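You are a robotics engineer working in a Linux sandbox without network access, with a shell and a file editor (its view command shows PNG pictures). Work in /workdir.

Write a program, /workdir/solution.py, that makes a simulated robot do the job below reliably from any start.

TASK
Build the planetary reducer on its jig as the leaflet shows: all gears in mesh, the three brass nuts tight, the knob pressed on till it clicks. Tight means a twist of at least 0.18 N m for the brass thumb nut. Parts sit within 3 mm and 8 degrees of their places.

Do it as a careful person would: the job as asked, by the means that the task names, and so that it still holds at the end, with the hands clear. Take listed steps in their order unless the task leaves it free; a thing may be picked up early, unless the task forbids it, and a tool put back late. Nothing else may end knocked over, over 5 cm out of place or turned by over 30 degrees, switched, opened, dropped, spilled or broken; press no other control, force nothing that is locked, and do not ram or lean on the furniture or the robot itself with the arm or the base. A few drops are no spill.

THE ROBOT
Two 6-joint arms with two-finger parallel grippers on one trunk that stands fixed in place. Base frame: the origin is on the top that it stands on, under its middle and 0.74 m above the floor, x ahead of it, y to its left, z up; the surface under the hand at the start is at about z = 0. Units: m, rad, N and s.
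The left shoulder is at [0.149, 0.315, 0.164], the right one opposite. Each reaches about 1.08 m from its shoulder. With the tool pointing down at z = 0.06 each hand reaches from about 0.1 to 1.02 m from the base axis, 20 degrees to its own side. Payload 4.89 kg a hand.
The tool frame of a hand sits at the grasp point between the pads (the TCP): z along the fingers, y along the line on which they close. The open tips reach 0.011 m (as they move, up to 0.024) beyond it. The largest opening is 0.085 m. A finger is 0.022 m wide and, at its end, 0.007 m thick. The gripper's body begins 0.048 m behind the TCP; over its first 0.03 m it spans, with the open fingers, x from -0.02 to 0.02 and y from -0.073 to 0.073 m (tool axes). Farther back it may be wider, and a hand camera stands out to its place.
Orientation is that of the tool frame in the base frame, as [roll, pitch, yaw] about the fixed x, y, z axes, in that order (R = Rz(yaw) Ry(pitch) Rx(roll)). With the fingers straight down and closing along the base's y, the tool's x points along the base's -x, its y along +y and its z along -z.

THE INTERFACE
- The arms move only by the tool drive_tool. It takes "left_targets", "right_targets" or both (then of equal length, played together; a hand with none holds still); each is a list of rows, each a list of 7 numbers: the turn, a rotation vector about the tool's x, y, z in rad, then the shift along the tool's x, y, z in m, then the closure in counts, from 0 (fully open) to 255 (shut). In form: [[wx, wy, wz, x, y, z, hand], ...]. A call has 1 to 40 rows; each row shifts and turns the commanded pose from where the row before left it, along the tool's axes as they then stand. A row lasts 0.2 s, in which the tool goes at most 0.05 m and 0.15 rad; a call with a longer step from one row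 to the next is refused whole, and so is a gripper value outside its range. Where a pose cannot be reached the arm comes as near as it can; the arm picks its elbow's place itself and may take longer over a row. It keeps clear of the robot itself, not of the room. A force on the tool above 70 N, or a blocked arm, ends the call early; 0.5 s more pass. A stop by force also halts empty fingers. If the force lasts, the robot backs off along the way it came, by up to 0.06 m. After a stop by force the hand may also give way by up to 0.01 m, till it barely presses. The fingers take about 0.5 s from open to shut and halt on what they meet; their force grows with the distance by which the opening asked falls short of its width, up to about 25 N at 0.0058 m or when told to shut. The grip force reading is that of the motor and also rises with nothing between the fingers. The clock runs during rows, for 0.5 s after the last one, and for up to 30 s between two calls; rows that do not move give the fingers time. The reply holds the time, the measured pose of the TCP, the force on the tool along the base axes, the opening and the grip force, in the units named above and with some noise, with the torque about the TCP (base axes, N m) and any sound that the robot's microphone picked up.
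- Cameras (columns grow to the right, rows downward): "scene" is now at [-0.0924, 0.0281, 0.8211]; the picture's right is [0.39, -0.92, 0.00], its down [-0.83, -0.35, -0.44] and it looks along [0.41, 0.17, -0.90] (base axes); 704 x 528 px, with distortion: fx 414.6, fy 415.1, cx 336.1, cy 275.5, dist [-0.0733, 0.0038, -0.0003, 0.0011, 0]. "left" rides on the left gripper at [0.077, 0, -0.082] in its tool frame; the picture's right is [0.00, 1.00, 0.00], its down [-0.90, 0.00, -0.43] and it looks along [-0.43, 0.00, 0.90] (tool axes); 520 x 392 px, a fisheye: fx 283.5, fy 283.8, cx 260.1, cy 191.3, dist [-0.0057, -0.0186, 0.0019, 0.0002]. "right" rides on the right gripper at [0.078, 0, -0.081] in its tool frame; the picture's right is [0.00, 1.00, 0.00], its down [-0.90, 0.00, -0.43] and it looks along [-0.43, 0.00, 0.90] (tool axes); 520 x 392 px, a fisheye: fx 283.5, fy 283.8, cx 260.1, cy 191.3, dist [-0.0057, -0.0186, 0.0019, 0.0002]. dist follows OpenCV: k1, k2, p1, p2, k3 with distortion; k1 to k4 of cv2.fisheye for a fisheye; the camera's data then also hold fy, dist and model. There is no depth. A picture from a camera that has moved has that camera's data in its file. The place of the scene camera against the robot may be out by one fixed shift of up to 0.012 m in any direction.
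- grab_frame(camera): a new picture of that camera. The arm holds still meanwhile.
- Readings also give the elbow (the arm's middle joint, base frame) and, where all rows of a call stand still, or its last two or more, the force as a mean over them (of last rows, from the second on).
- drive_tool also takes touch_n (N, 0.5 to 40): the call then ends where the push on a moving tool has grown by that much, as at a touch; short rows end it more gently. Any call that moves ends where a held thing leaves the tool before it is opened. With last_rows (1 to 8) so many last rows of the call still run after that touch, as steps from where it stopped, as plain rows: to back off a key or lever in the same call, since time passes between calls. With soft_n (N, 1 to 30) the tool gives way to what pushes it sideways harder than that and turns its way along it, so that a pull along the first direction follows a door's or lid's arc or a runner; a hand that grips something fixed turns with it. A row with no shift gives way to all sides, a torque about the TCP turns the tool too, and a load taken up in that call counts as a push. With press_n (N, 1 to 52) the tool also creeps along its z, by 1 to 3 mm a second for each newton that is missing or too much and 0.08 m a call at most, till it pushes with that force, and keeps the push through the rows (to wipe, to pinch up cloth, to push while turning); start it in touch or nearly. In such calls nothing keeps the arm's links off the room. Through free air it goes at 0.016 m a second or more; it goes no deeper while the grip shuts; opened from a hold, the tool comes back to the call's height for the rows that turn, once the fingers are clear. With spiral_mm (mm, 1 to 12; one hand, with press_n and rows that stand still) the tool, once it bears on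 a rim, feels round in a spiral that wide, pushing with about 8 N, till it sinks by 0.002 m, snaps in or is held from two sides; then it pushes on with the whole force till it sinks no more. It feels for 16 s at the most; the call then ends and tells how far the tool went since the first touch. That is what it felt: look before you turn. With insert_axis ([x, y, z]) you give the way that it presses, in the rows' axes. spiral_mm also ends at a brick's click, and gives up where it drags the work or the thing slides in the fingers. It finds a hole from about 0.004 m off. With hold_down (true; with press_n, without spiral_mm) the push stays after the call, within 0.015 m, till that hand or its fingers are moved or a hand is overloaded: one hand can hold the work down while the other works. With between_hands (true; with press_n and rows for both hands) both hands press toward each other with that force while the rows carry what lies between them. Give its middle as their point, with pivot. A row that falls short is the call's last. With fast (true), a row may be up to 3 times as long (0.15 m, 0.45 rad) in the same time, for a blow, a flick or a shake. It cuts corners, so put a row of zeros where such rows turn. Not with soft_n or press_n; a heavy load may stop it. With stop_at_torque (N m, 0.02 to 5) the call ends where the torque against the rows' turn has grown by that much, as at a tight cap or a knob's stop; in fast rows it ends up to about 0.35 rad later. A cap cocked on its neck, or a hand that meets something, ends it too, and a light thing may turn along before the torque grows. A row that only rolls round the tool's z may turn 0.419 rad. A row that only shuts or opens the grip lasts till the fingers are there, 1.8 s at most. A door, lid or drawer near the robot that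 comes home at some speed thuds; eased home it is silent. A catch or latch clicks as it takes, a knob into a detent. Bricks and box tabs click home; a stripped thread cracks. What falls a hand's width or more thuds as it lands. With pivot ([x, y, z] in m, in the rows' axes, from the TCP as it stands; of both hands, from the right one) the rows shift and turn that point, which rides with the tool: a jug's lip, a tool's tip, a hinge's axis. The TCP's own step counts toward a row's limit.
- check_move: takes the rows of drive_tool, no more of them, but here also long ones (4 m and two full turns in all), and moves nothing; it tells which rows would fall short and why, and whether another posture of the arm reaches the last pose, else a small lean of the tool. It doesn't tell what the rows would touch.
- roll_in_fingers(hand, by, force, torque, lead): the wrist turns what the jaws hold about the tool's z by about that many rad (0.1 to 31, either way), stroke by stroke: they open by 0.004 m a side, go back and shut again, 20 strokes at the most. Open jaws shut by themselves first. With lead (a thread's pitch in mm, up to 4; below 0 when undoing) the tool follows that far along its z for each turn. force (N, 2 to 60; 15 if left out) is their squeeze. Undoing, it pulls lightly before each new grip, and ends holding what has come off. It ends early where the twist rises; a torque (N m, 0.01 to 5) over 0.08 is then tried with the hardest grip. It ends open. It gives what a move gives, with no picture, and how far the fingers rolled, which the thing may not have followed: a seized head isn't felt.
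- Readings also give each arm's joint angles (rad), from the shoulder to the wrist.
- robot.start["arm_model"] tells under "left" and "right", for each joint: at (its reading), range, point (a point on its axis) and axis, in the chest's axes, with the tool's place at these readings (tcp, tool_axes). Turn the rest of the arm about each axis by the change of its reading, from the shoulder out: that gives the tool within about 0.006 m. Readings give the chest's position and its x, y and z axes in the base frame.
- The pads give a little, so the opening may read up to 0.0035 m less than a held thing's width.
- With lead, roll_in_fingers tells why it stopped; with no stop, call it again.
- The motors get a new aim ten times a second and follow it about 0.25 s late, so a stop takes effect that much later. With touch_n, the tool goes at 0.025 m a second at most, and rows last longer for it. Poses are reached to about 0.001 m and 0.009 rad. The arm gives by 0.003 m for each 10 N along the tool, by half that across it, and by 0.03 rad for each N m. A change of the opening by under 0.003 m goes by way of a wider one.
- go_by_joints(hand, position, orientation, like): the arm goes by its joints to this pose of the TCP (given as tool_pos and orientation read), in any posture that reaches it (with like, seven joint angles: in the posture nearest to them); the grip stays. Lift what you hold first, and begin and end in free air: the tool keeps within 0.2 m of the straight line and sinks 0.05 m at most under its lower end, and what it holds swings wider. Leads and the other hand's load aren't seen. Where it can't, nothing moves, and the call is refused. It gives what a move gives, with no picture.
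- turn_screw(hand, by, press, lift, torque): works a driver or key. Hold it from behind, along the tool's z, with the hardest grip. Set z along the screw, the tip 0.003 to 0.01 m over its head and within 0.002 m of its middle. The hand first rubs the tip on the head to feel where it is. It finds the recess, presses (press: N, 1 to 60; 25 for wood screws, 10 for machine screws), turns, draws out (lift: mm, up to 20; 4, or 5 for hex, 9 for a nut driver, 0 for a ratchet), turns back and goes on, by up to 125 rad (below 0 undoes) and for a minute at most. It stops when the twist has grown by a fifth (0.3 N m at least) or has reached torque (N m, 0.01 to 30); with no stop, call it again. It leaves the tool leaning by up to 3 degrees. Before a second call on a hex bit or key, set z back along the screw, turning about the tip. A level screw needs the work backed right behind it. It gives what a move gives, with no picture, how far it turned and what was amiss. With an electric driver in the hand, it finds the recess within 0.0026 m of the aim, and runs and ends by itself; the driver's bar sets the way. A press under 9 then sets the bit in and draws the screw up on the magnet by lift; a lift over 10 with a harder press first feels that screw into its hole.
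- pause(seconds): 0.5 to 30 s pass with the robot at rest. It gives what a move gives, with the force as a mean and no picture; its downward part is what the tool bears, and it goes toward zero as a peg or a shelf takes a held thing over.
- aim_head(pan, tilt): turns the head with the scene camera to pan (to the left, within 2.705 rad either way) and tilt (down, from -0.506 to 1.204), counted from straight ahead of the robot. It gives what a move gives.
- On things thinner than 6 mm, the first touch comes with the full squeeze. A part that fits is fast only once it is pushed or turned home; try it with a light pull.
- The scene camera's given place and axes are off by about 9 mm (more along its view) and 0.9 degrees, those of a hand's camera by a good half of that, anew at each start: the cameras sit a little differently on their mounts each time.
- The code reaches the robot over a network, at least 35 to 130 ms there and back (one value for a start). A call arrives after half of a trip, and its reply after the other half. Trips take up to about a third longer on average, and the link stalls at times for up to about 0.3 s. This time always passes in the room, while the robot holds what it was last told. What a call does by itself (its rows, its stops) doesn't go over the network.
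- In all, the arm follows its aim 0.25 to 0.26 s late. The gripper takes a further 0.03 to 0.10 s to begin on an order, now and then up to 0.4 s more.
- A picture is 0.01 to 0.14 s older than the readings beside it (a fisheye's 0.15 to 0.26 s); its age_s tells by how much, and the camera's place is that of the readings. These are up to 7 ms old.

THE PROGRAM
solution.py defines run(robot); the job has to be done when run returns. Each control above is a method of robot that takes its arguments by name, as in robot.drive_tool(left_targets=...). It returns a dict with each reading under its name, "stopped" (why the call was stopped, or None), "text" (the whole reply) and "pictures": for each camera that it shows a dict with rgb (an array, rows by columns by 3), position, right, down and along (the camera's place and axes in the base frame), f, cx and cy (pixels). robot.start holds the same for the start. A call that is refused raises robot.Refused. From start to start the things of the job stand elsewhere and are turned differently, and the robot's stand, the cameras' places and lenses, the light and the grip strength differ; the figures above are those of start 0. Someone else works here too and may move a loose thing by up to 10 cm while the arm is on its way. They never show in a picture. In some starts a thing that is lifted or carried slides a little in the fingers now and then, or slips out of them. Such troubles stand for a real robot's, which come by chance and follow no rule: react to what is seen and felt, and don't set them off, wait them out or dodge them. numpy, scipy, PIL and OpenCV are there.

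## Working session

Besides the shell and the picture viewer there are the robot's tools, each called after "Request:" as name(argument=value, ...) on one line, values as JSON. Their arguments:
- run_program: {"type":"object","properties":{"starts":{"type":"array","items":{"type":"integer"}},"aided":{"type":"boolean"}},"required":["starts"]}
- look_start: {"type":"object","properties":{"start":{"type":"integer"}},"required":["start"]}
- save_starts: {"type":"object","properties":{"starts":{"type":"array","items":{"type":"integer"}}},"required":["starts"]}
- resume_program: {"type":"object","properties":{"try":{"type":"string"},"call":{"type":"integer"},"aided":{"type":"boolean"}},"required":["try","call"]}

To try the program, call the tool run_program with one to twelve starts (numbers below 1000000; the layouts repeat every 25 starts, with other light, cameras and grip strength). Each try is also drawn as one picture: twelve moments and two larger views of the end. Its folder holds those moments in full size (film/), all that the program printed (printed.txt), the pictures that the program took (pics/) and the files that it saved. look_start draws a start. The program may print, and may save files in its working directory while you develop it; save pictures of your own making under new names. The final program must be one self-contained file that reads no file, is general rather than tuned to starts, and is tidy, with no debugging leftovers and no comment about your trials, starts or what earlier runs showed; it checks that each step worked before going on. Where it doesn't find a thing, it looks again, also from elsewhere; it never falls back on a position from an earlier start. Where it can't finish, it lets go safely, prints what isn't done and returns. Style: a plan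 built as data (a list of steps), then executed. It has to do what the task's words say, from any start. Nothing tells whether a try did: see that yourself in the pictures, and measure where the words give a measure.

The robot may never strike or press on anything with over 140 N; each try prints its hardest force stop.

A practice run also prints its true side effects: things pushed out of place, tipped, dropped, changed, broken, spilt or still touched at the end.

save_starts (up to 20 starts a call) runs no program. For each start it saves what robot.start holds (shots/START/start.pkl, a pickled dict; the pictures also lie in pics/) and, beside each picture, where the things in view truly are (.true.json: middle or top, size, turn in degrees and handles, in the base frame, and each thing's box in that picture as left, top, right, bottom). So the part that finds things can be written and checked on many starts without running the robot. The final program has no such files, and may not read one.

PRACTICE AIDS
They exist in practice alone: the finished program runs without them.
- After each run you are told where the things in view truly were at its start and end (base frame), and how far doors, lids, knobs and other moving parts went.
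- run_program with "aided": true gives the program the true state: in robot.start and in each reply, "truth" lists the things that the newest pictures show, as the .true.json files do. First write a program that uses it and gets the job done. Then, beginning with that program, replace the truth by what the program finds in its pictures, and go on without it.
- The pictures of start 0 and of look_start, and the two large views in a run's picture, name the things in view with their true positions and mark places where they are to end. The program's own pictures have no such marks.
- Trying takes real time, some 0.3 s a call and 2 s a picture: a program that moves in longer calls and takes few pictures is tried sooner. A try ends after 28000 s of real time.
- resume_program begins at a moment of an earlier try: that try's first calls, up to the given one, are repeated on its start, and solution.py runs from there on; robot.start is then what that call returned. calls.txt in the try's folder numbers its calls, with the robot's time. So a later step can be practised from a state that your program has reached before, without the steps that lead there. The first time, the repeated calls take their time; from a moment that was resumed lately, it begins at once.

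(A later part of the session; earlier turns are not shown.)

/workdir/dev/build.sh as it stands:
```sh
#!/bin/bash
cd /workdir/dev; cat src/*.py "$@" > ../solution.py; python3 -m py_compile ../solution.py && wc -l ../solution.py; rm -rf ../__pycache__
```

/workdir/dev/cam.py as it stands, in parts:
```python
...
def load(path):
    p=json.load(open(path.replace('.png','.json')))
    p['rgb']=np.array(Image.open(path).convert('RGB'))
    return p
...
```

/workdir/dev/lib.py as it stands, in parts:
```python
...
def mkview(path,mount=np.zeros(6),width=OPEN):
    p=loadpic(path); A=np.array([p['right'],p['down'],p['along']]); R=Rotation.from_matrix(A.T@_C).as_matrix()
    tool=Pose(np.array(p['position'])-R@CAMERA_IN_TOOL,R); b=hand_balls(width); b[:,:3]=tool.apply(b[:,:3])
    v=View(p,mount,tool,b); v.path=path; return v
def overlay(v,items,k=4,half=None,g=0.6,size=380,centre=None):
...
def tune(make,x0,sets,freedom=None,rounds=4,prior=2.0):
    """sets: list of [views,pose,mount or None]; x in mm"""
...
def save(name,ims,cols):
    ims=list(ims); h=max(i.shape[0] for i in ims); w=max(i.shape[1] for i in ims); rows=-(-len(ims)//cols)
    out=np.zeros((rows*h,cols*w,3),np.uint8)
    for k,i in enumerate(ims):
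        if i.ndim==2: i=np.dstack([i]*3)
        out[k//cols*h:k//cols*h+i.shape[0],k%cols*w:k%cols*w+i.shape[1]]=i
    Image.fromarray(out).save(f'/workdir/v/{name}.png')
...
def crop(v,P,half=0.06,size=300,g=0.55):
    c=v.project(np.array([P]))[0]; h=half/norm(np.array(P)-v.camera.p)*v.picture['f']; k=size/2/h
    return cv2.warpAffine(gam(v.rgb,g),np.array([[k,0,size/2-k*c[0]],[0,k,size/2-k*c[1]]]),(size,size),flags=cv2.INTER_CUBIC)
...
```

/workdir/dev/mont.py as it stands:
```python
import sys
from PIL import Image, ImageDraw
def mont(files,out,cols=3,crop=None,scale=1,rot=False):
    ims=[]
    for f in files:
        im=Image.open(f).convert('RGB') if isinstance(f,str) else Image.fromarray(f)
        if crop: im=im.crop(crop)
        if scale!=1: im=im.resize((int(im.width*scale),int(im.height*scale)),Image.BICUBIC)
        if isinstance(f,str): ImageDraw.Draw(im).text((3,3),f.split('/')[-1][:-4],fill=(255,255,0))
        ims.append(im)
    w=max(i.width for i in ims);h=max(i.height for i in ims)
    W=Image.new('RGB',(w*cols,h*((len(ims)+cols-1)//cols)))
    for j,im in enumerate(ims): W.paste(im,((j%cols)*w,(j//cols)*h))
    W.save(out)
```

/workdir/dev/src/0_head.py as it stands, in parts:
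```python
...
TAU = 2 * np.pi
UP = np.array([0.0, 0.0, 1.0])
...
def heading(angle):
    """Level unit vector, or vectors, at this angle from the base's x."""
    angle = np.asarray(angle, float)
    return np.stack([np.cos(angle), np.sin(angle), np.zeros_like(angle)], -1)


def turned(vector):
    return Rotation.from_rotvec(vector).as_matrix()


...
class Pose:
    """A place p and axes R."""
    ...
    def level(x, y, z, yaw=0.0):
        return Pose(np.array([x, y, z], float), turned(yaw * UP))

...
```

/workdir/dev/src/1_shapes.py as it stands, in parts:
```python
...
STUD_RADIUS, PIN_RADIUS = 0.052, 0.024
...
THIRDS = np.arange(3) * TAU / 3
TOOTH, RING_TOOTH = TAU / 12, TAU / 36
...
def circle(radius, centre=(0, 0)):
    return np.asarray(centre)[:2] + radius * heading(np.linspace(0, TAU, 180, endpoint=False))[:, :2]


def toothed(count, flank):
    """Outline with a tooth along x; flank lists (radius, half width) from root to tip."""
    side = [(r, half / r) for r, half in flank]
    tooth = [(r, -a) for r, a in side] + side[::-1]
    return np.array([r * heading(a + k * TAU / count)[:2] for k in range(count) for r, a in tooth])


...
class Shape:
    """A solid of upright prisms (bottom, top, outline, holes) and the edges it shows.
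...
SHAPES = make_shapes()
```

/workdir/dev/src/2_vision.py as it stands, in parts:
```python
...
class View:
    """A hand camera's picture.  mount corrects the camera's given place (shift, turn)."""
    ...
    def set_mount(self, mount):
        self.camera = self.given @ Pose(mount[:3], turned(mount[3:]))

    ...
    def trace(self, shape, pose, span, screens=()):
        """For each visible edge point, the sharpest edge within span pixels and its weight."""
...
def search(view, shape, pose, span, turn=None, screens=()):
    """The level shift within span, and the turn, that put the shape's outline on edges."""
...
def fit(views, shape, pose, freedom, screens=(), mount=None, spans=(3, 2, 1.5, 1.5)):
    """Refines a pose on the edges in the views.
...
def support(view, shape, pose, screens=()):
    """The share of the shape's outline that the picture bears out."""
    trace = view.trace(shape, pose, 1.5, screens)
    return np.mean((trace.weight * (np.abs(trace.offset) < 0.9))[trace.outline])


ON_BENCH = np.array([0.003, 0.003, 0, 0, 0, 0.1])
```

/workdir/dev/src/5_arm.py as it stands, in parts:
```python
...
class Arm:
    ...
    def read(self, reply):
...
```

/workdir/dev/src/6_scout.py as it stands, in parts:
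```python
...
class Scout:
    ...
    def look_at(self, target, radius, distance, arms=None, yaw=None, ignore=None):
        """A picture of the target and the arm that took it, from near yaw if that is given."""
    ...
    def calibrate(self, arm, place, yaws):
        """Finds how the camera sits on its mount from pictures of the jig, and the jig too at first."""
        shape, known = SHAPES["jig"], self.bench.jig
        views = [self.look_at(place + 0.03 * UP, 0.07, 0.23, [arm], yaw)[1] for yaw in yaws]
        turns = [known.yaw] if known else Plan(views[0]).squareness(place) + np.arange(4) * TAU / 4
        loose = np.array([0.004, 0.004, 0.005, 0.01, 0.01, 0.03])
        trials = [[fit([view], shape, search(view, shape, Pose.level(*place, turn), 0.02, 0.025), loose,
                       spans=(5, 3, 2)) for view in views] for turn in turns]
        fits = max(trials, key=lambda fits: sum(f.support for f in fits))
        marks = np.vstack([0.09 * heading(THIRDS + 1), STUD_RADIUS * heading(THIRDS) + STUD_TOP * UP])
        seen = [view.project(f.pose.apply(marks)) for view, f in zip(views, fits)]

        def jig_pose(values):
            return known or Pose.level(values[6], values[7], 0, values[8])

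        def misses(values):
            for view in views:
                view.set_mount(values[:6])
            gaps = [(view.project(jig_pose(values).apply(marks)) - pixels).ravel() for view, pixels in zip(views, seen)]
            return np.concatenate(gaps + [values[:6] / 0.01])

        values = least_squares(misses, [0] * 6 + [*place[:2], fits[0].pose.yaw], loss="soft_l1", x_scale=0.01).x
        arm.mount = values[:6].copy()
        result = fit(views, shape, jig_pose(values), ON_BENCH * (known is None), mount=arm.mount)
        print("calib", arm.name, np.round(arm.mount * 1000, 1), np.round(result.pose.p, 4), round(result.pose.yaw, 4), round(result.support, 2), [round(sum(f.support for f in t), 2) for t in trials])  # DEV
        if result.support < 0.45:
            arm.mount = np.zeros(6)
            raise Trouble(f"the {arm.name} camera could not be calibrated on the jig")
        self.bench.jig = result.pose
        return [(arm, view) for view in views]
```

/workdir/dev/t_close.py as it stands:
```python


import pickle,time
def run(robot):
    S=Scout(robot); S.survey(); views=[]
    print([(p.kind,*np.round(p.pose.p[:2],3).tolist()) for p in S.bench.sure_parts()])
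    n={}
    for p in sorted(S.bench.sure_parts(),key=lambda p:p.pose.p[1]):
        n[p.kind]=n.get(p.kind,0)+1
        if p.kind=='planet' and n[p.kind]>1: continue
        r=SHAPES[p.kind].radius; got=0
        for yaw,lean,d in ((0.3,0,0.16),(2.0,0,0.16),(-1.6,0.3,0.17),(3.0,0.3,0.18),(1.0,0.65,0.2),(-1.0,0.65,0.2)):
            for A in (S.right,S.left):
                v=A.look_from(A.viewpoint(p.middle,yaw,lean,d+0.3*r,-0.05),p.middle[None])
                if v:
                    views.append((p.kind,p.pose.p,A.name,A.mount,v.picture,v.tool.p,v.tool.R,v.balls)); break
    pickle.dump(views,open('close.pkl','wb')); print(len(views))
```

Request:
run_program(starts=[7])

```text
start 7: the program crashed; ended at 86 s after 32 calls; force stops 0; side effects: none; picture: runs/009_start7/film.png
truly, at the start (base frame, m): bearing housing middle [0.419, 0.248, 0.009], turned 155.0 degrees; ball bearing middle [0.188, 0.145, 0.007], turned -128.0 degrees; output carrier middle [0.109, 0.036, 0.019], turned 161.0 degrees; middle carrier middle [0.358, -0.304, 0.015], turned -1.0 degrees; sun gear middle [0.435, 0.088, 0.017], turned -108.0 degrees; reducer cover middle [0.422, -0.183, 0.004], turned 135.0 degrees; ring gear middle [0.533, 0.439, 0.01], turned -83.0 degrees; planet gear middle [0.388, 0.007, 0.006], turned -36.0 degrees; planet gear middle [0.313, -0.17, 0.006], turned -161.0 degrees; planet gear middle [0.457, 0.008, 0.006], turned 124.0 degrees; ring gear middle [0.282, 0.417, 0.01], turned -108.0 degrees; planet gear middle [0.255, -0.168, 0.006], turned 66.0 degrees; planet gear middle [0.428, -0.293, 0.006], turned 10.0 degrees; planet gear middle [0.246, -0.271, 0.006], turned -4.0 degrees; input knob middle [0.182, -0.062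, 0.009], turned -138.0 degrees; brass thumb nut middle [0.297, 0.177, 0.008], turned -95.0 degrees
truly, at the end (base frame, m): bearing housing middle [0.419, 0.248, 0.009], turned 155.0 degrees; ball bearing middle [0.188, 0.145, 0.007], turned -128.0 degrees; output carrier middle [0.109, 0.036, 0.019], turned 161.0 degrees; middle carrier middle [0.358, -0.304, 0.015], turned -1.0 degrees; sun gear middle [0.435, 0.088, 0.017], turned -108.0 degrees; reducer cover middle [0.422, -0.183, 0.004], turned 135.0 degrees; ring gear middle [0.533, 0.439, 0.01], turned -83.0 degrees; planet gear middle [0.388, 0.007, 0.006], turned -36.0 degrees; planet gear middle [0.313, -0.17, 0.006], turned -161.0 degrees; planet gear middle [0.457, 0.008, 0.006], turned 124.0 degrees; ring gear middle [0.282, 0.417, 0.01], turned -108.0 degrees; planet gear middle [0.255, -0.168, 0.006], turned 66.0 degrees; planet gear middle [0.428, -0.293, 0.006], turned 10.0 degrees; planet gear middle [0.246, -0.271, 0.006], turned -4.0 degrees; input knob middle [0.182, -0.062, 0.009], turned -138.0 degrees; brass thumb nut middle [0.297, 0.177, 0.008], turned -95.0 degrees
calib right [ -4.2  -4.9 -11.5 -10.7   8.5 -11. ] [0.2925 0.0799 0.    ] 0.0124 0.84 [np.float32(3.52), np.float32(1.3), np.float32(1.26), np.float32(1.37)]
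calib left [ -3.   -0.4  -0.4  -2.4  18.5 -15.4] [0.2925 0.0799 0.    ] 0.0124 0.41 [np.float32(2.68)]
Traceback (most recent call last):
  File "solution.py", line 1054, in run
    S=Scout(robot); S.survey(); views=[]
                    ~~~~~~~~^^
  File "solution.py", line 1014, in survey
    shots += self.calibrate(self.left, self.bench.jig.p, (-1.6, 0.0, 1.6))
             ~~~~~~~~~~~~~~^^^^^^^^^^^^^^^^^^^^^^^^^^^^^^^^^^^^^^^^^^^^^^^
  File "solution.py", line 1047, in calibrate
    raise Trouble(f"the {arm.name} camera could not be calibrated on the jig")
<run_path>.Trouble: the left camera could not be calibrated on the jig
```

```bash
cd /workdir/dev && ls ../runs/009_start7/pics | grep png | tr '\n' ' '; cut -c1-150 ../runs/009_start7/calls.txt | tail -18; cat > /tmp/t.py <<'EOF'
import sys; sys.path.insert(0,'/workdir/dev')
from lib import *
fs=sorted(glob.glob('/workdir/runs/009_start7/pics/*_left.png'))[-3:]; S=SHAPES['jig']; J=Pose.level(0.2925,0.0799,0,0.0124); ims=[]
m=np.array([-3,-.4,-.4,-2.4,18.5,-15.4])/1000
for f in fs:
    v=mkview(f,m); r=fit([v],S,search(v,S,J,0.01,0.02),np.array([0.004,0.004,0.005,0.01,0.01,0.03]),spans=(5,3,2))
    print(np.round(v.tool.p,3),round(v.tool.yaw,2),np.round((r.pose.p-J.p)*1000,2),np.round(Rotation.from_matrix(r.pose.R@J.R.T).as_rotvec()*1000,1),r.support,v.picture['age_s']); ims.append(overlay(v,[(S,J)],size=480))
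save('a',ims,3)
EOF
python3 /tmp/t.py
```

```text
000_left.png 000_right.png 000_scene.png 002_left.png 005_left.png 007_left.png 010_right.png 012_right.png 015_right.png 017_right.png 020_right.png 023_right.png 025_right.png 028_right.png 032_right.png 037_left.png 039_left.png 042_left.png 15 33.2 s drive_tool
16 33.2 s grab_frame
17 40.1 s drive_tool
18 40.2 s grab_frame
19 44.8 s drive_tool
20 44.9 s grab_frame
21 49.5 s drive_tool
22 49.5 s grab_frame
23 58.1 s drive_tool
24 59.3 s drive_tool
25 59.5 s grab_frame
26 68.6 s drive_tool
27 76.6 s drive_tool
28 76.6 s grab_frame
29 81.3 s drive_tool
30 81.3 s grab_frame
31 86.1 s drive_tool
32 86.2 s grab_frame
[0.292 0.073 0.169] 1.57 [1.26 0.6  1.95] [ 7.8 -6.4  7.8] 0.90514535 0.248
[0.299 0.079 0.168] 3.14 [-0.19 -0.52  1.11] [5.7 9.5 8.8] 0.89757454 0.237
[0.293 0.085 0.168] -1.57 [ 0.6  -2.12  1.1 ] [-8.4  7.6  8.1] 0.8763243 0.226
```

View /workdir/v/a.png

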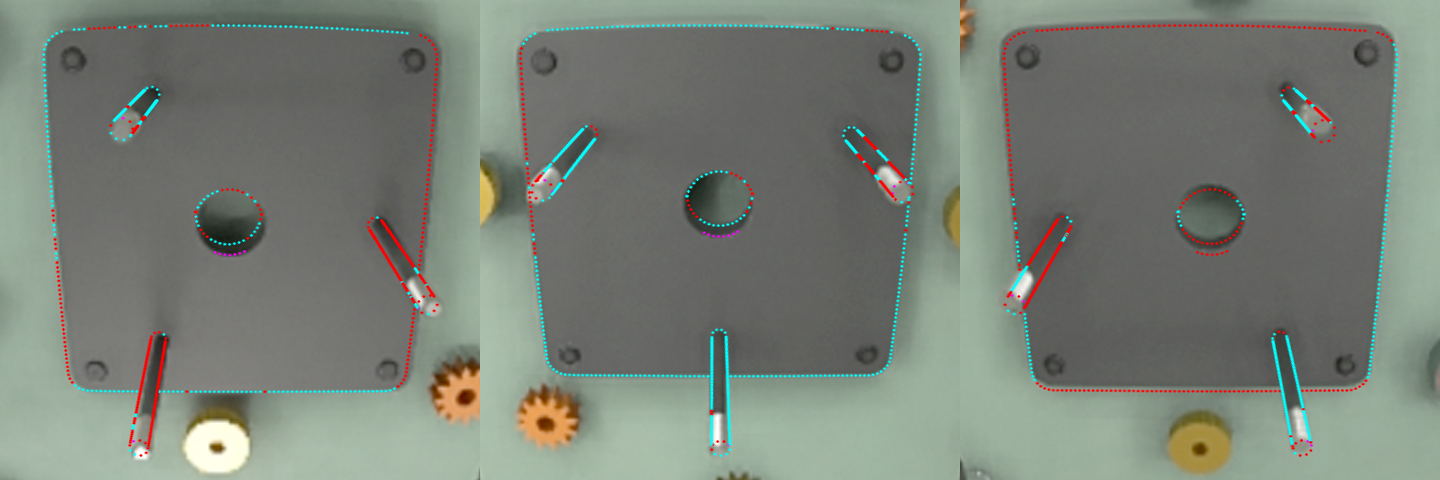

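```bash
cd /workdir/dev && cat > /tmp/t.py <<'EOF'
import sys; sys.path.insert(0,'/workdir/dev')
from lib import *
S=SHAPES['jig']; J=Pose.level(0.2925,0.0799,0,0.0124)
for hand,n,m0 in (('left',3,[-3,-.4,-.4,-2.4,18.5,-15.4]),('right',4,[-4.2,-4.9,-11.5,-10.7,8.5,-11.])):
  fs=sorted(glob.glob(f'/workdir/runs/009_start7/pics/*_{hand}.png'))[-n:]
  for fr in (ON_BENCH*0,ON_BENCH,np.array([.003,.003,.003,.02,.02,.1])):
    m=np.array(m0)/1000; vs=[mkview(f,m) for f in fs]
    r=fit(vs,S,J,fr,mount=m,spans=(5,4,3,2,1.5,1.5))
    print(hand,np.round(m*1000,1),np.round((r.pose.p-J.p)*1000,2),np.round(Rotation.from_matrix(r.pose.R@J.R.T).as_rotvec()*1000,1),round(r.support,2),[np.median(np.abs(v.trace(S,r.pose,2).offset)).round(2) for v in vs])
EOF
python3 /tmp/t.py
```

```text
left [ -3.9   1.4  -0.4   4.2  22.  -16.1] [0. 0. 0.] [0. 0. 0.] 0.46 [np.float64(0.93), np.float64(0.49), np.float64(0.89)]
left [ -1.4  -2.1   1.  -11.2  11.1 -16.5] [ 0.96 -0.82  0.  ] [0.  0.  6.2] 0.87 [np.float64(0.25), np.float64(0.26), np.float64(0.19)]
left [ -1.3  -1.7   0.3 -10.9  10.9 -17. ] [ 0.94 -0.87  0.84] [-2.2  0.7  6.3] 0.87 [np.float64(0.25), np.float64(0.28), np.float64(0.17)]
right [ -4.3  -5.  -11.5 -10.9   8.8 -11.1] [0. 0. 0.] [0. 0. 0.] 0.84 [np.float64(0.28), np.float64(0.24), np.float64(0.19), np.float64(0.22)]
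right [ -5.2  -4.9 -11.5 -10.7  13.8 -21.9] [-0.01 -0.02  0.  ] [ 0.   0.  12.2] 0.84 [np.float64(0.25), np.float64(0.23), np.float64(0.19), np.float64(0.22)]
right [ -5.2  -4.8 -11.7 -10.7  13.6 -21.1] [-0.03 -0.04  0.32] [-0.7  0.7 11.2] 0.84 [np.float64(0.25), np.float64(0.22), np.float64(0.2), np.float64(0.22)]
```

```bash
cd /workdir/dev && python3 - <<'EOF'
s=open('src/6_scout.py').read()
s=s.replace('''        views = [self.look_at(place + 0.03 * UP, 0.07, 0.23, [arm], yaw)[1] for yaw in yaws]
''','''        views = [self.look_at(place + 0.03 * UP + aside * heading(yaw + TAU / 4), 0.05, 0.23, [arm], yaw)[1]
                 for yaw, aside in zip(yaws, (0.05, -0.06, -0.05, 0.06))]
''')
s=s.replace("return known or Pose.level(values[6], values[7], 0, values[8])","return Pose.level(values[6], values[7], 0, values[8])")
s=s.replace("ON_BENCH * (known is None), mount","ON_BENCH, mount").replace("self.bench.jig = result.pose","self.bench.jig = known or result.pose")
s=s.replace("[round(sum(f.support for f in t), 2) for t in trials]","[round(float(sum(f.support for f in t)), 2) for t in trials]")
s=s.replace("(-1.6, 0.0, 1.6))","(-1.6, 0.0, 1.6))")
open('src/6_scout.py','w').write(s)
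EOF
./build.sh t_close.py
```

```text
1067 ../solution.py
```

Request:
run_program(starts=[7])

```text
start 7: the program ran to its end; ended at 658 s after 205 calls; force stops 0; side effects: none; picture: runs/010_start7/film.png
truly, at the start (base frame, m): bearing housing middle [0.419, 0.248, 0.009], turned 155.0 degrees; ball bearing middle [0.188, 0.145, 0.007], turned -128.0 degrees; output carrier middle [0.109, 0.036, 0.019], turned 161.0 degrees; middle carrier middle [0.358, -0.304, 0.015], turned -1.0 degrees; sun gear middle [0.435, 0.088, 0.017], turned -108.0 degrees; reducer cover middle [0.422, -0.183, 0.004], turned 135.0 degrees; ring gear middle [0.533, 0.439, 0.01], turned -83.0 degrees; planet gear middle [0.388, 0.007, 0.006], turned -36.0 degrees; planet gear middle [0.313, -0.17, 0.006], turned -161.0 degrees; planet gear middle [0.457, 0.008, 0.006], turned 124.0 degrees; ring gear middle [0.282, 0.417, 0.01], turned -108.0 degrees; planet gear middle [0.255, -0.168, 0.006], turned 66.0 degrees; planet gear middle [0.428, -0.293, 0.006], turned 10.0 degrees; planet gear middle [0.246, -0.271, 0.006], turned -4.0 degrees; input knob middle [0.182, -0.062, 0.009], turned -138.0 degrees; brass thumb nut middle [0.297, 0.177, 0.008], turned -95.0 degrees
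truly, at the end (base frame, m): bearing housing middle [0.419, 0.248, 0.009], turned 155.0 degrees; ball bearing middle [0.188, 0.145, 0.007], turned -128.0 degrees; output carrier middle [0.109, 0.036, 0.019], turned 161.0 degrees; sun gear middle [0.435, 0.088, 0.017], turned -108.0 degrees; reducer cover middle [0.422, -0.183, 0.004], turned 135.0 degrees; ring gear middle [0.533, 0.439, 0.01], turned -83.0 degrees; planet gear middle [0.388, 0.007, 0.006], turned -36.0 degrees; planet gear middle [0.313, -0.17, 0.006], turned -161.0 degrees; planet gear middle [0.457, 0.008, 0.006], turned 124.0 degrees; ring gear middle [0.282, 0.417, 0.01], turned -108.0 degrees; planet gear middle [0.255, -0.168, 0.006], turned 66.0 degrees; input knob middle [0.182, -0.062, 0.009], turned -138.0 degrees; brass thumb nut middle [0.297, 0.177, 0.008], turned -95.0 degrees; brass thumb nut middle [0.18, 0.044, 0.008], turned -95.0 degrees; brass thumb nut middle [0.287, -0.013, 0.008], turned -140.0 degrees; parts block middle [0.283, 0.28, 0.015], turned -90.0 degrees
calib right [ -2.6  -5.4 -10.9 -11.7   1.1  -0.3] [0.2924 0.0798 0.    ] 0.0003 0.91 [3.78, 1.43, 1.3, 1.29]
calib left [  0.2  -2.3   1.3 -12.    0.5   3.4] [0.2935 0.0792 0.    ] -0.0036 0.82 [2.68]
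[('ring', 0.275, 0.418), ('ring', 0.523, 0.436), ('middle carrier', 0.357, -0.305), ('planet', 0.426, -0.293), ('cover', 0.426, -0.177), ('planet', 0.246, -0.271), ('planet', 0.256, -0.167), ('planet', 0.312, -0.171), ('output carrier', 0.108, 0.036), ('nut', 0.433, 0.087), ('housing', 0.42, 0.254), ('nut', 0.298, 0.177), ('nut', 0.18, 0.043), ('knob', 0.182, -0.061), ('planet', 0.388, 0.006), ('planet', 0.455, 0.006), ('bearing', 0.187, 0.144), ('nut', 0.287, -0.013)]
70
```

```bash
cd /workdir/dev
cat >> lib.py <<'EOF'
def closeups(path='/workdir/runs/010_start7/close.pkl'):
    G={}
    for kind,p,hand,m,pic,tp,tR,balls in pickle.load(open(path,'rb')):
        v=View(pic,m,Pose(tp,tR),balls); v.hand=hand; v.mount=m; G.setdefault((kind,*np.round(p[:2],3).tolist()),[]).append(v)
    return G
EOF
python3 - <<'EOF'
from lib import *
G=closeups()
print({k:''.join(v.hand[0] for v in vs) for k,vs in G.items()})
ims=[]
for k,vs in G.items():
    if k[0] in('housing','cover') or k[:2]==('ring',0.275):
        ims+=[crop(v,(k[1],k[2],0.009),0.068,size=390) for v in (vs[0],vs[2],vs[-2],vs[-1])]
save('a',ims,4)
EOF
```

```text
{('middle carrier', 0.357, -0.305): 'rrrlr', ('planet', 0.426, -0.293): 'rrrlrr', ('cover', 0.426, -0.177): 'rrrrrr', ('knob', 0.182, -0.061): 'rrrrll', ('nut', 0.287, -0.013): 'rrrrr', ('output carrier', 0.108, 0.036): 'rrr', ('nut', 0.18, 0.043): 'rrrrrr', ('nut', 0.433, 0.087): 'rrrrrr', ('bearing', 0.187, 0.144): 'rrrrr', ('nut', 0.298, 0.177): 'rrrrrr', ('housing', 0.42, 0.254): 'rrrrrl', ('ring', 0.275, 0.418): 'rrlrr', ('ring', 0.523, 0.436): 'llllr'}
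```

View /workdir/v/a.png

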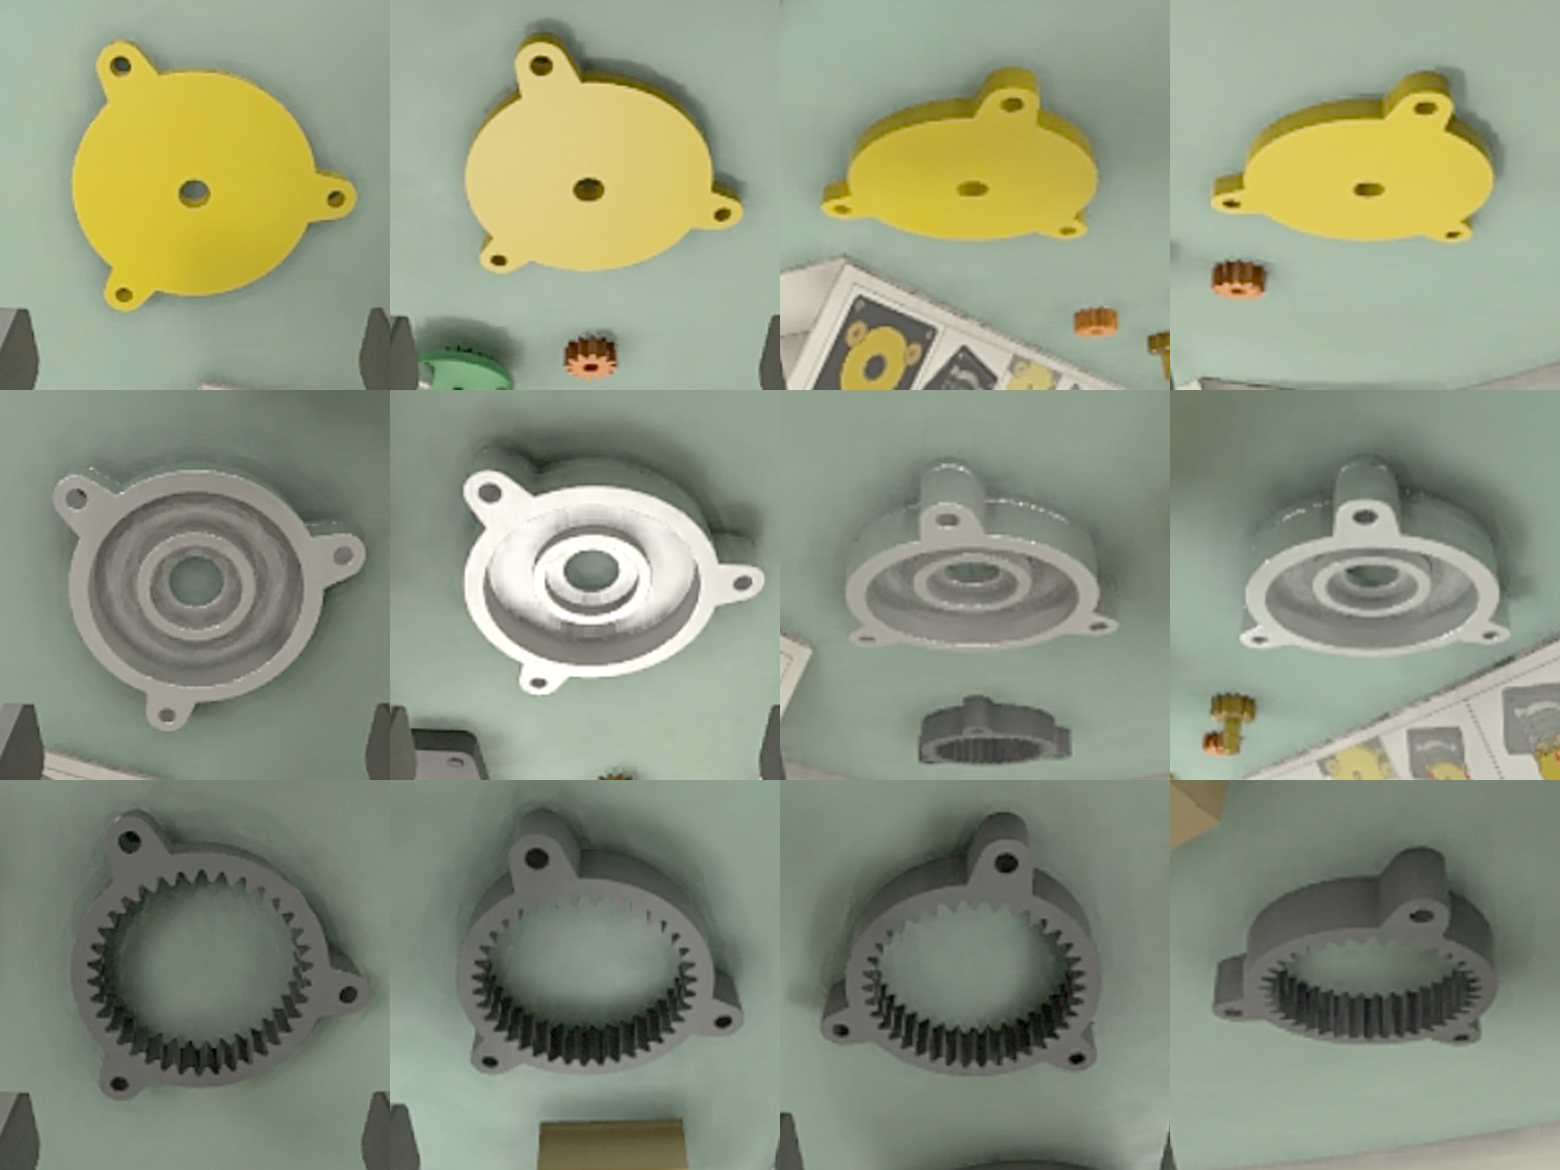

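```bash
cd /workdir/dev && python3 - <<'EOF'
from lib import *
G=closeups(); ims=[]
for k,vs in G.items():
    if k[0] in('middle carrier','output carrier','planet','knob','bearing') or k[1] in(0.433,0.18):
        big='carrier' in k[0]
        ims+=[crop(v,(k[1],k[2],0.017 if big or k[1]==0.433 else 0.007),0.036 if big else 0.024,size=222)[::-1,::-1] for v in (vs[0],vs[2],vs[-2],vs[-1])]
ims=[ims[4*(i%7)+i//7] for i in range(28)]
save('a',ims,7)
EOF
```

```text
(no output)
```

View /workdir/v/a.png

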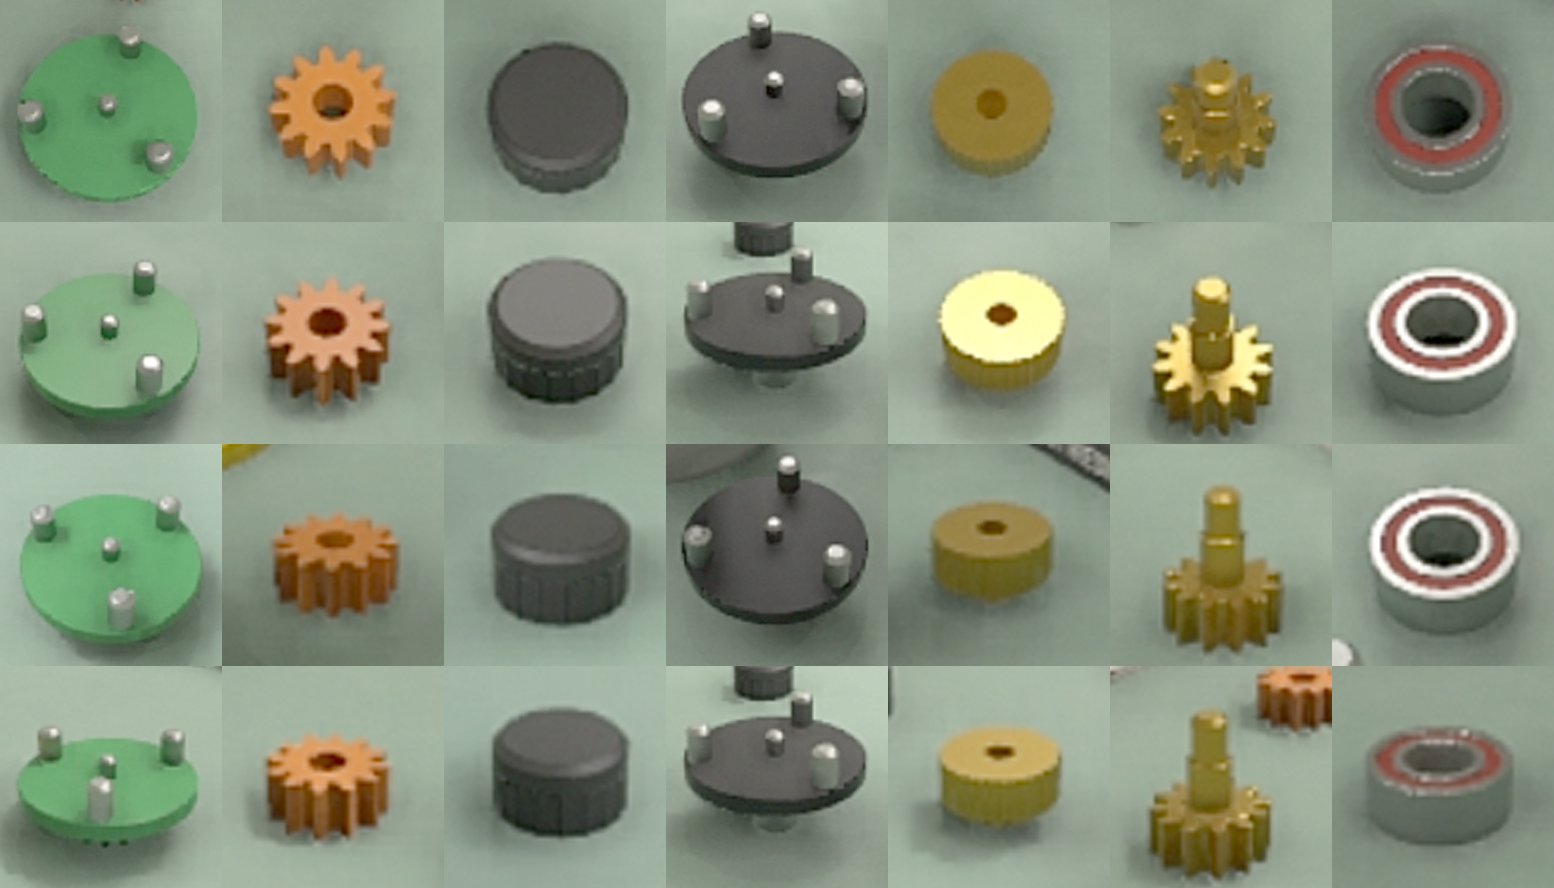

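```bash
cd /workdir/dev && cat > tn.py <<'EOF'
import sys,io,contextlib
from lib import *
G=closeups(); C=np.zeros(3)
def sets_for(test,S):
    out=[]
    for k,vs in G.items():
        if test(k):
            vs=[v for v in vs if v.hand=='right']
            if len(vs)<3: continue
            p=search(vs[0],S,Pose.level(k[1],k[2],0),0.005); out.append([vs,fit(vs[:2],S,p,ON_BENCH).pose,None])
    return out
def ear2(R,re,wb):
    a=np.arcsin(wb/R); tip=np.arctan2(wb-re,STUD_RADIUS-R*np.cos(a)); e=np.pi/2-tip
    end=[STUD_RADIUS,0]+re*heading(np.linspace(-e,e,25))[:,:2]
    third=np.vstack([end,R*heading(np.linspace(a,TAU/3-a,60))[:,:2]])
    return np.vstack([third@turned(x*UP)[:2,:2].T for x in THIRDS])
studs,pins=STUD_RADIUS*heading(THIRDS),PIN_RADIUS*heading(THIRDS)
def holes(r): return [circle(r,s) for s in studs]
def tooth(r0,r3,a,b,c): return toothed(12,[(r0,a),((r0+r3)/2,b),(r3,c)])
M={
'cover':(lambda R,re,wb,h,rh,rc:Shape([(0,h,ear2(R,re,wb),holes(rh)+[circle(rc)])],period=TAU/3),[44,8,9.4,8,3.3,5.2]),
'housing':(lambda R,re,wb,h,rh,ri,fl,bo,bi,bh,rc:Shape([(0,h,ear2(R,re,wb),holes(rh)+[circle(ri)]),(0,fl,circle(0.040),[circle(rc)]),(0,bh,circle(bo),[circle(bi)])],period=TAU/3),[44,8,9.4,17,3.3,37,4,20,16,11,9.5]),
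'ring':(lambda R,re,wb,h,rh,r0,r1,a,c,ph:Shape([(0,h,ear2(R,re,wb),holes(rh)+[toothed(36,[(r0,a),(r1,c)])@turned((ph/0.036+PH)*UP)[:2,:2].T])],period=TAU/3),[44,8,9.4,19,3.3,34.3,38.5,2.4,0.6,0]),
'bearing':(lambda R,r,h,s0,s1:Shape([(0,h,circle(R),[circle(r)]),(h-1e-5,h+1e-5,circle(s1),[circle(s0)])]),[16,7.5,13,10,13.7]),
'planet':(lambda r0,r3,a,b,c,h,r:Shape([(0,h,tooth(r0,r3,a,b,c),[circle(r)])],period=TOOTH),[9.5,13.6,1.7,1.5,.6,12,4.3]),
'sun':(lambda r0,r3,a,b,c,h,s0,z0,s1,z1:Shape([(0,h,tooth(r0,r3,a,b,c),[])],[(C,s0,h,z0),(C,s1,z0,z1)],period=TOOTH),[9.5,13.6,1.7,1.5,.6,12,4.5,22,4,33]),
'output carrier':(lambda R,z0,z1,pr,rp,zp,rc,zc:Shape([(z0,z1,circle(R),[])],[(p*pr/PIN_RADIUS,rp,z1,zp) for p in pins]+[(C,rc,z1,zc)],period=TAU/3),[29.5,22,27,24,4,37,3,33]),
'middle carrier':(lambda R,z0,z1,pr,rp,zp,rc,zc:Shape([(z0,z1,circle(R),[])],[(p*pr/PIN_RADIUS,rp,z1,zp) for p in pins]+[(C,rc,z1,zc)],period=TAU/3),[29.5,13,18,24,4,29,3,24]),
'nut':(lambda R,z0,z1,r:Shape([(z0,z1,circle(R),[circle(r)])]),[13,5,15,3]),
'knob':(lambda R,h,r,h2:Shape([(0,h,circle(R),[]),(h,h2,circle(r),[])]),[15,15.5,13.5,17]),
}
PH=0
if __name__=='__main__':
  ims=[]; res={}
  for kind in sys.argv[1:]:
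    make,x0=M[kind]
    test=(lambda k:k[0]=='nut' and (k[1]==0.433)==(kind=='sun')) if kind in('nut','sun') else (lambda k:k[0]==kind)
    for PH in ((0,TAU/72) if kind=='ring' else (0,)):
        S=make(*np.array(x0)/1000); sets=sets_for(test,S); f=io.StringIO()
        with contextlib.redirect_stdout(f): S=tune(make,x0,sets,rounds=6)
        print(kind,make.__code__.co_varnames[:len(x0)],'\n   ',' '.join(f.getvalue().split('[')[-1].split()),[round(float(support(v,S,sets[0][1])),2) for v in sets[0][0]],np.round(sets[0][1].p,4),round(np.degrees(sets[0][1].yaw),1))
        ims+=[overlay(v,[(S,sets[0][1])],size=260) for v in (sets[0][0][0],sets[0][0][-1])]
  save('a',ims,6)
EOF
(python3 tn.py cover housing ring bearing planet > /tmp/o1.txt; cp ../v/a.png ../v/b.png; python3 tn.py sun "output carrier" "middle carrier" nut knob >> /tmp/o1.txt) 2>&1 | tail -5; cat /tmp/o1.txt; python3 -c "
from PIL import Image; import numpy as np
Image.fromarray(np.vstack([np.array(Image.open('/workdir/v/'+n+'.png')) for n in 'ba'])).save('/workdir/v/a.png')"
```

```text
cover ('R', 're', 'wb', 'h', 'rh', 'rc') 
    43.82 7.83 9.75 6.22 3.36 5.53] med 0.218 [0.92, 0.88, 0.78, 0.86, 0.82, 0.79] [ 0.4271 -0.1772  0.    ] -14.9
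housing ('R', 're', 'wb', 'h', 'rh', 'ri', 'fl', 'bo', 'bi', 'bh', 'rc') 
    43.95 7.92 9.81 15.14 3.34 36.97 3.12 20.86 16.3 8.22 10.41] med 0.217 [0.95, 0.9, 0.76, 0.85, 0.76] [0.4219 0.2546 0.    ] 5.2
ring ('R', 're', 'wb', 'h', 'rh', 'r0', 'r1', 'a', 'c', 'ph') 
    44.04 8.19 7.67 17.1 2.7 34.4 38. 2.33 0.73 0.82] med 0.241 [0.62, 0.75, 0.77, 0.66] [0.2736 0.4188 0.    ] -23.8
ring ('R', 're', 'wb', 'h', 'rh', 'r0', 'r1', 'a', 'c', 'ph') 
    44.05 8. 9.88 17.11 3.29 34.54 37.96 2.23 0.76 0.05] med 0.259 [0.76, 0.87, 0.93, 0.8] [0.2736 0.4188 0.    ] -17.6
bearing ('R', 'r', 'h', 's0', 's1') 
    16.1 7.59 11.08 10.13 13.4 ] med 0.298 [0.86, 0.86, 0.8, 0.86, 0.78] [0.1866 0.1445 0.    ] -3.9
planet ('r0', 'r3', 'a', 'b', 'c', 'h', 'r') 
    9.91 13.3 1.84 1.56 0.82 10.12 4.11] med 0.273 [0.9, 0.91, 0.85, 0.72, 0.69] [ 0.4269 -0.2931  0.    ] -5.5
sun ('r0', 'r3', 'a', 'b', 'c', 'h', 's0', 'z0', 's1', 'z1') 
    10.04 13.38 1.87 1.55 0.75 10.18 4.93 21.08 3.82 30.16] med 0.32 [0.83, 0.83, 0.74, 0.84, 0.73, 0.61] [0.4345 0.088  0.    ] 11.2
output carrier ('R', 'z0', 'z1', 'pr', 'rp', 'zp', 'rc', 'zc') 
    29.12 19.91 25.27 24. 3.86 34.99 2.65 31.31] med 0.197 [0.94, 0.92, 0.91] [0.1085 0.0357 0.    ] 41.3
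middle carrier ('R', 'z0', 'z1', 'pr', 'rp', 'zp', 'rc', 'zc') 
    29.32 11.69 17.03 23.97 3.79 26.75 2.38 22.87] med 0.341 [0.69, 0.87, 0.89, 0.87] [ 0.3573 -0.3043  0.    ] -1.3
nut ('R', 'z0', 'z1', 'r') 
    12.79 3.77 13.37 3.12] med 0.226 [0.94, 0.96, 1.0, 0.81, 0.8] [ 0.2865 -0.0136  0.    ] 4.5
knob ('R', 'h', 'r', 'h2') 
    14.92 13.37 14.6 13.57] med 0.335 [0.83, 0.93, 0.88, 0.97] [ 0.1809 -0.0626  0.    ] 4.2
```

View /workdir/v/a.png

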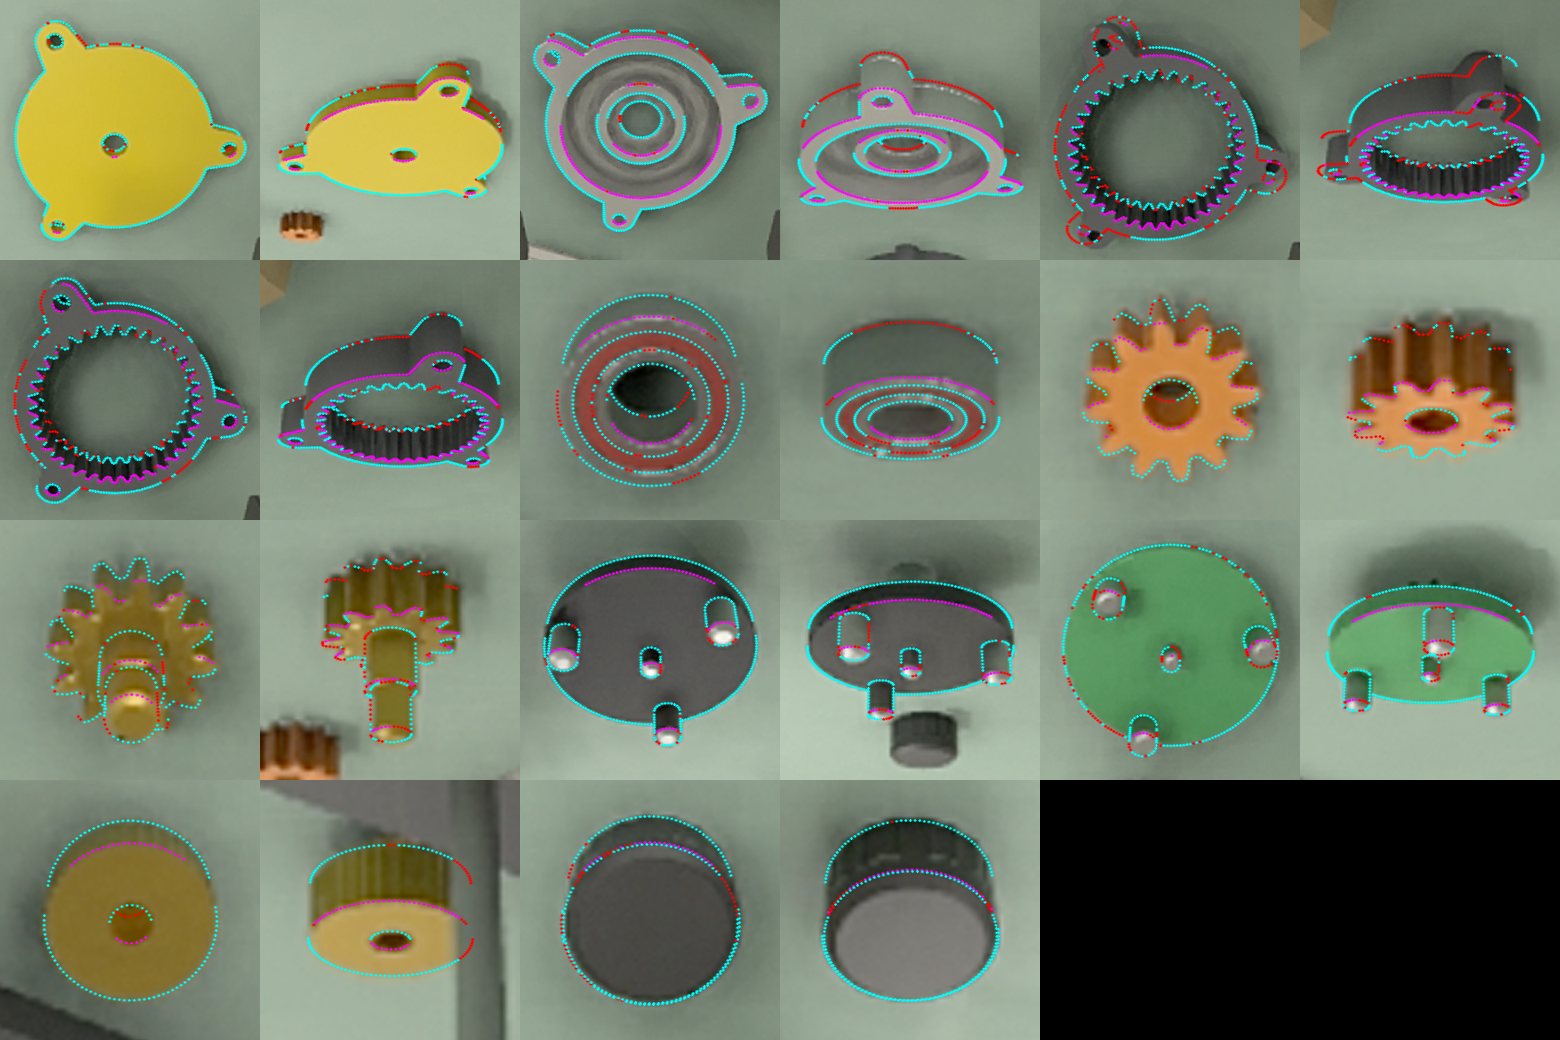

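```bash
cd /workdir/dev && cat > /tmp/t.py <<'EOF'
import sys; sys.path.insert(0,'/workdir/dev')
import tn
from tn import *
X={'cover':[43.9,7.9,9.8,6.2,3.3,5.5],'housing':[44,7.9,9.8,15.1,3.3,37,3.1,20.9,16.3,8.2,10.4],'middle carrier':[29.3,11.7,17,24,3.8,26.8,2.4,22.9],'planet':[9.9,13.3,1.84,1.56,.82,10.1,4.1],'nut':[12.8,3.8,13.4,3.1],'bearing':[16.1,7.6,11.1,10.1,13.4]}
for kind,x in X.items():
    S=M[kind][0](*np.array(x)/1000)
    for vs,pose,_ in sets_for(lambda k:k[0]==kind and k[1]!=0.433,S)[:2]:
        m=vs[0].mount.copy(); m0=m.copy()
        r=fit(vs,S,pose,np.array([.003,.003,.003,0,0,.1]),mount=m,spans=(4,3,2,1.5,1.5))
        ax=np.array(_C).T if False else None
        d=vs[0].tool.R.T@vs[0].given.R@(m-m0)[:3]
        print(kind,'z %.2f'%(r.pose.p[2]*1000),'cam shift (tool axes)',np.round(d*1000,1),np.round((m-m0)[3:]*1000,1),round(float(r.support),2))
        for v in vs: v.set_mount(m0)
EOF
python3 /tmp/t.py
```

```text
cover z -0.77 cam shift (tool axes) [-1.2  0.5 -0.3] [ 7.4 -3.5  3.2] 0.82
housing z 0.53 cam shift (tool axes) [-0.7 -0.3 -1.1] [ 3.7  0.6 -1. ] 0.75
middle carrier z 1.27 cam shift (tool axes) [-0.3  0.2 -1.1] [-0.4 -2.7  6.6] 0.83
planet z 1.37 cam shift (tool axes) [0.5 0.  0.9] [-9.7 -0.8 -0.6] 0.75
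nut z 0.27 cam shift (tool axes) [-0.9  1.8 -0.6] [  4.6 -11.    4.7] 0.79
nut z 0.88 cam shift (tool axes) [ 0.4 -0.7 -1.8] [-1.6  2.2  4. ] 0.93
bearing z 1.48 cam shift (tool axes) [-5.3 -0.  14.2] [-13.7  -0.1  -1.7] 0.21
```

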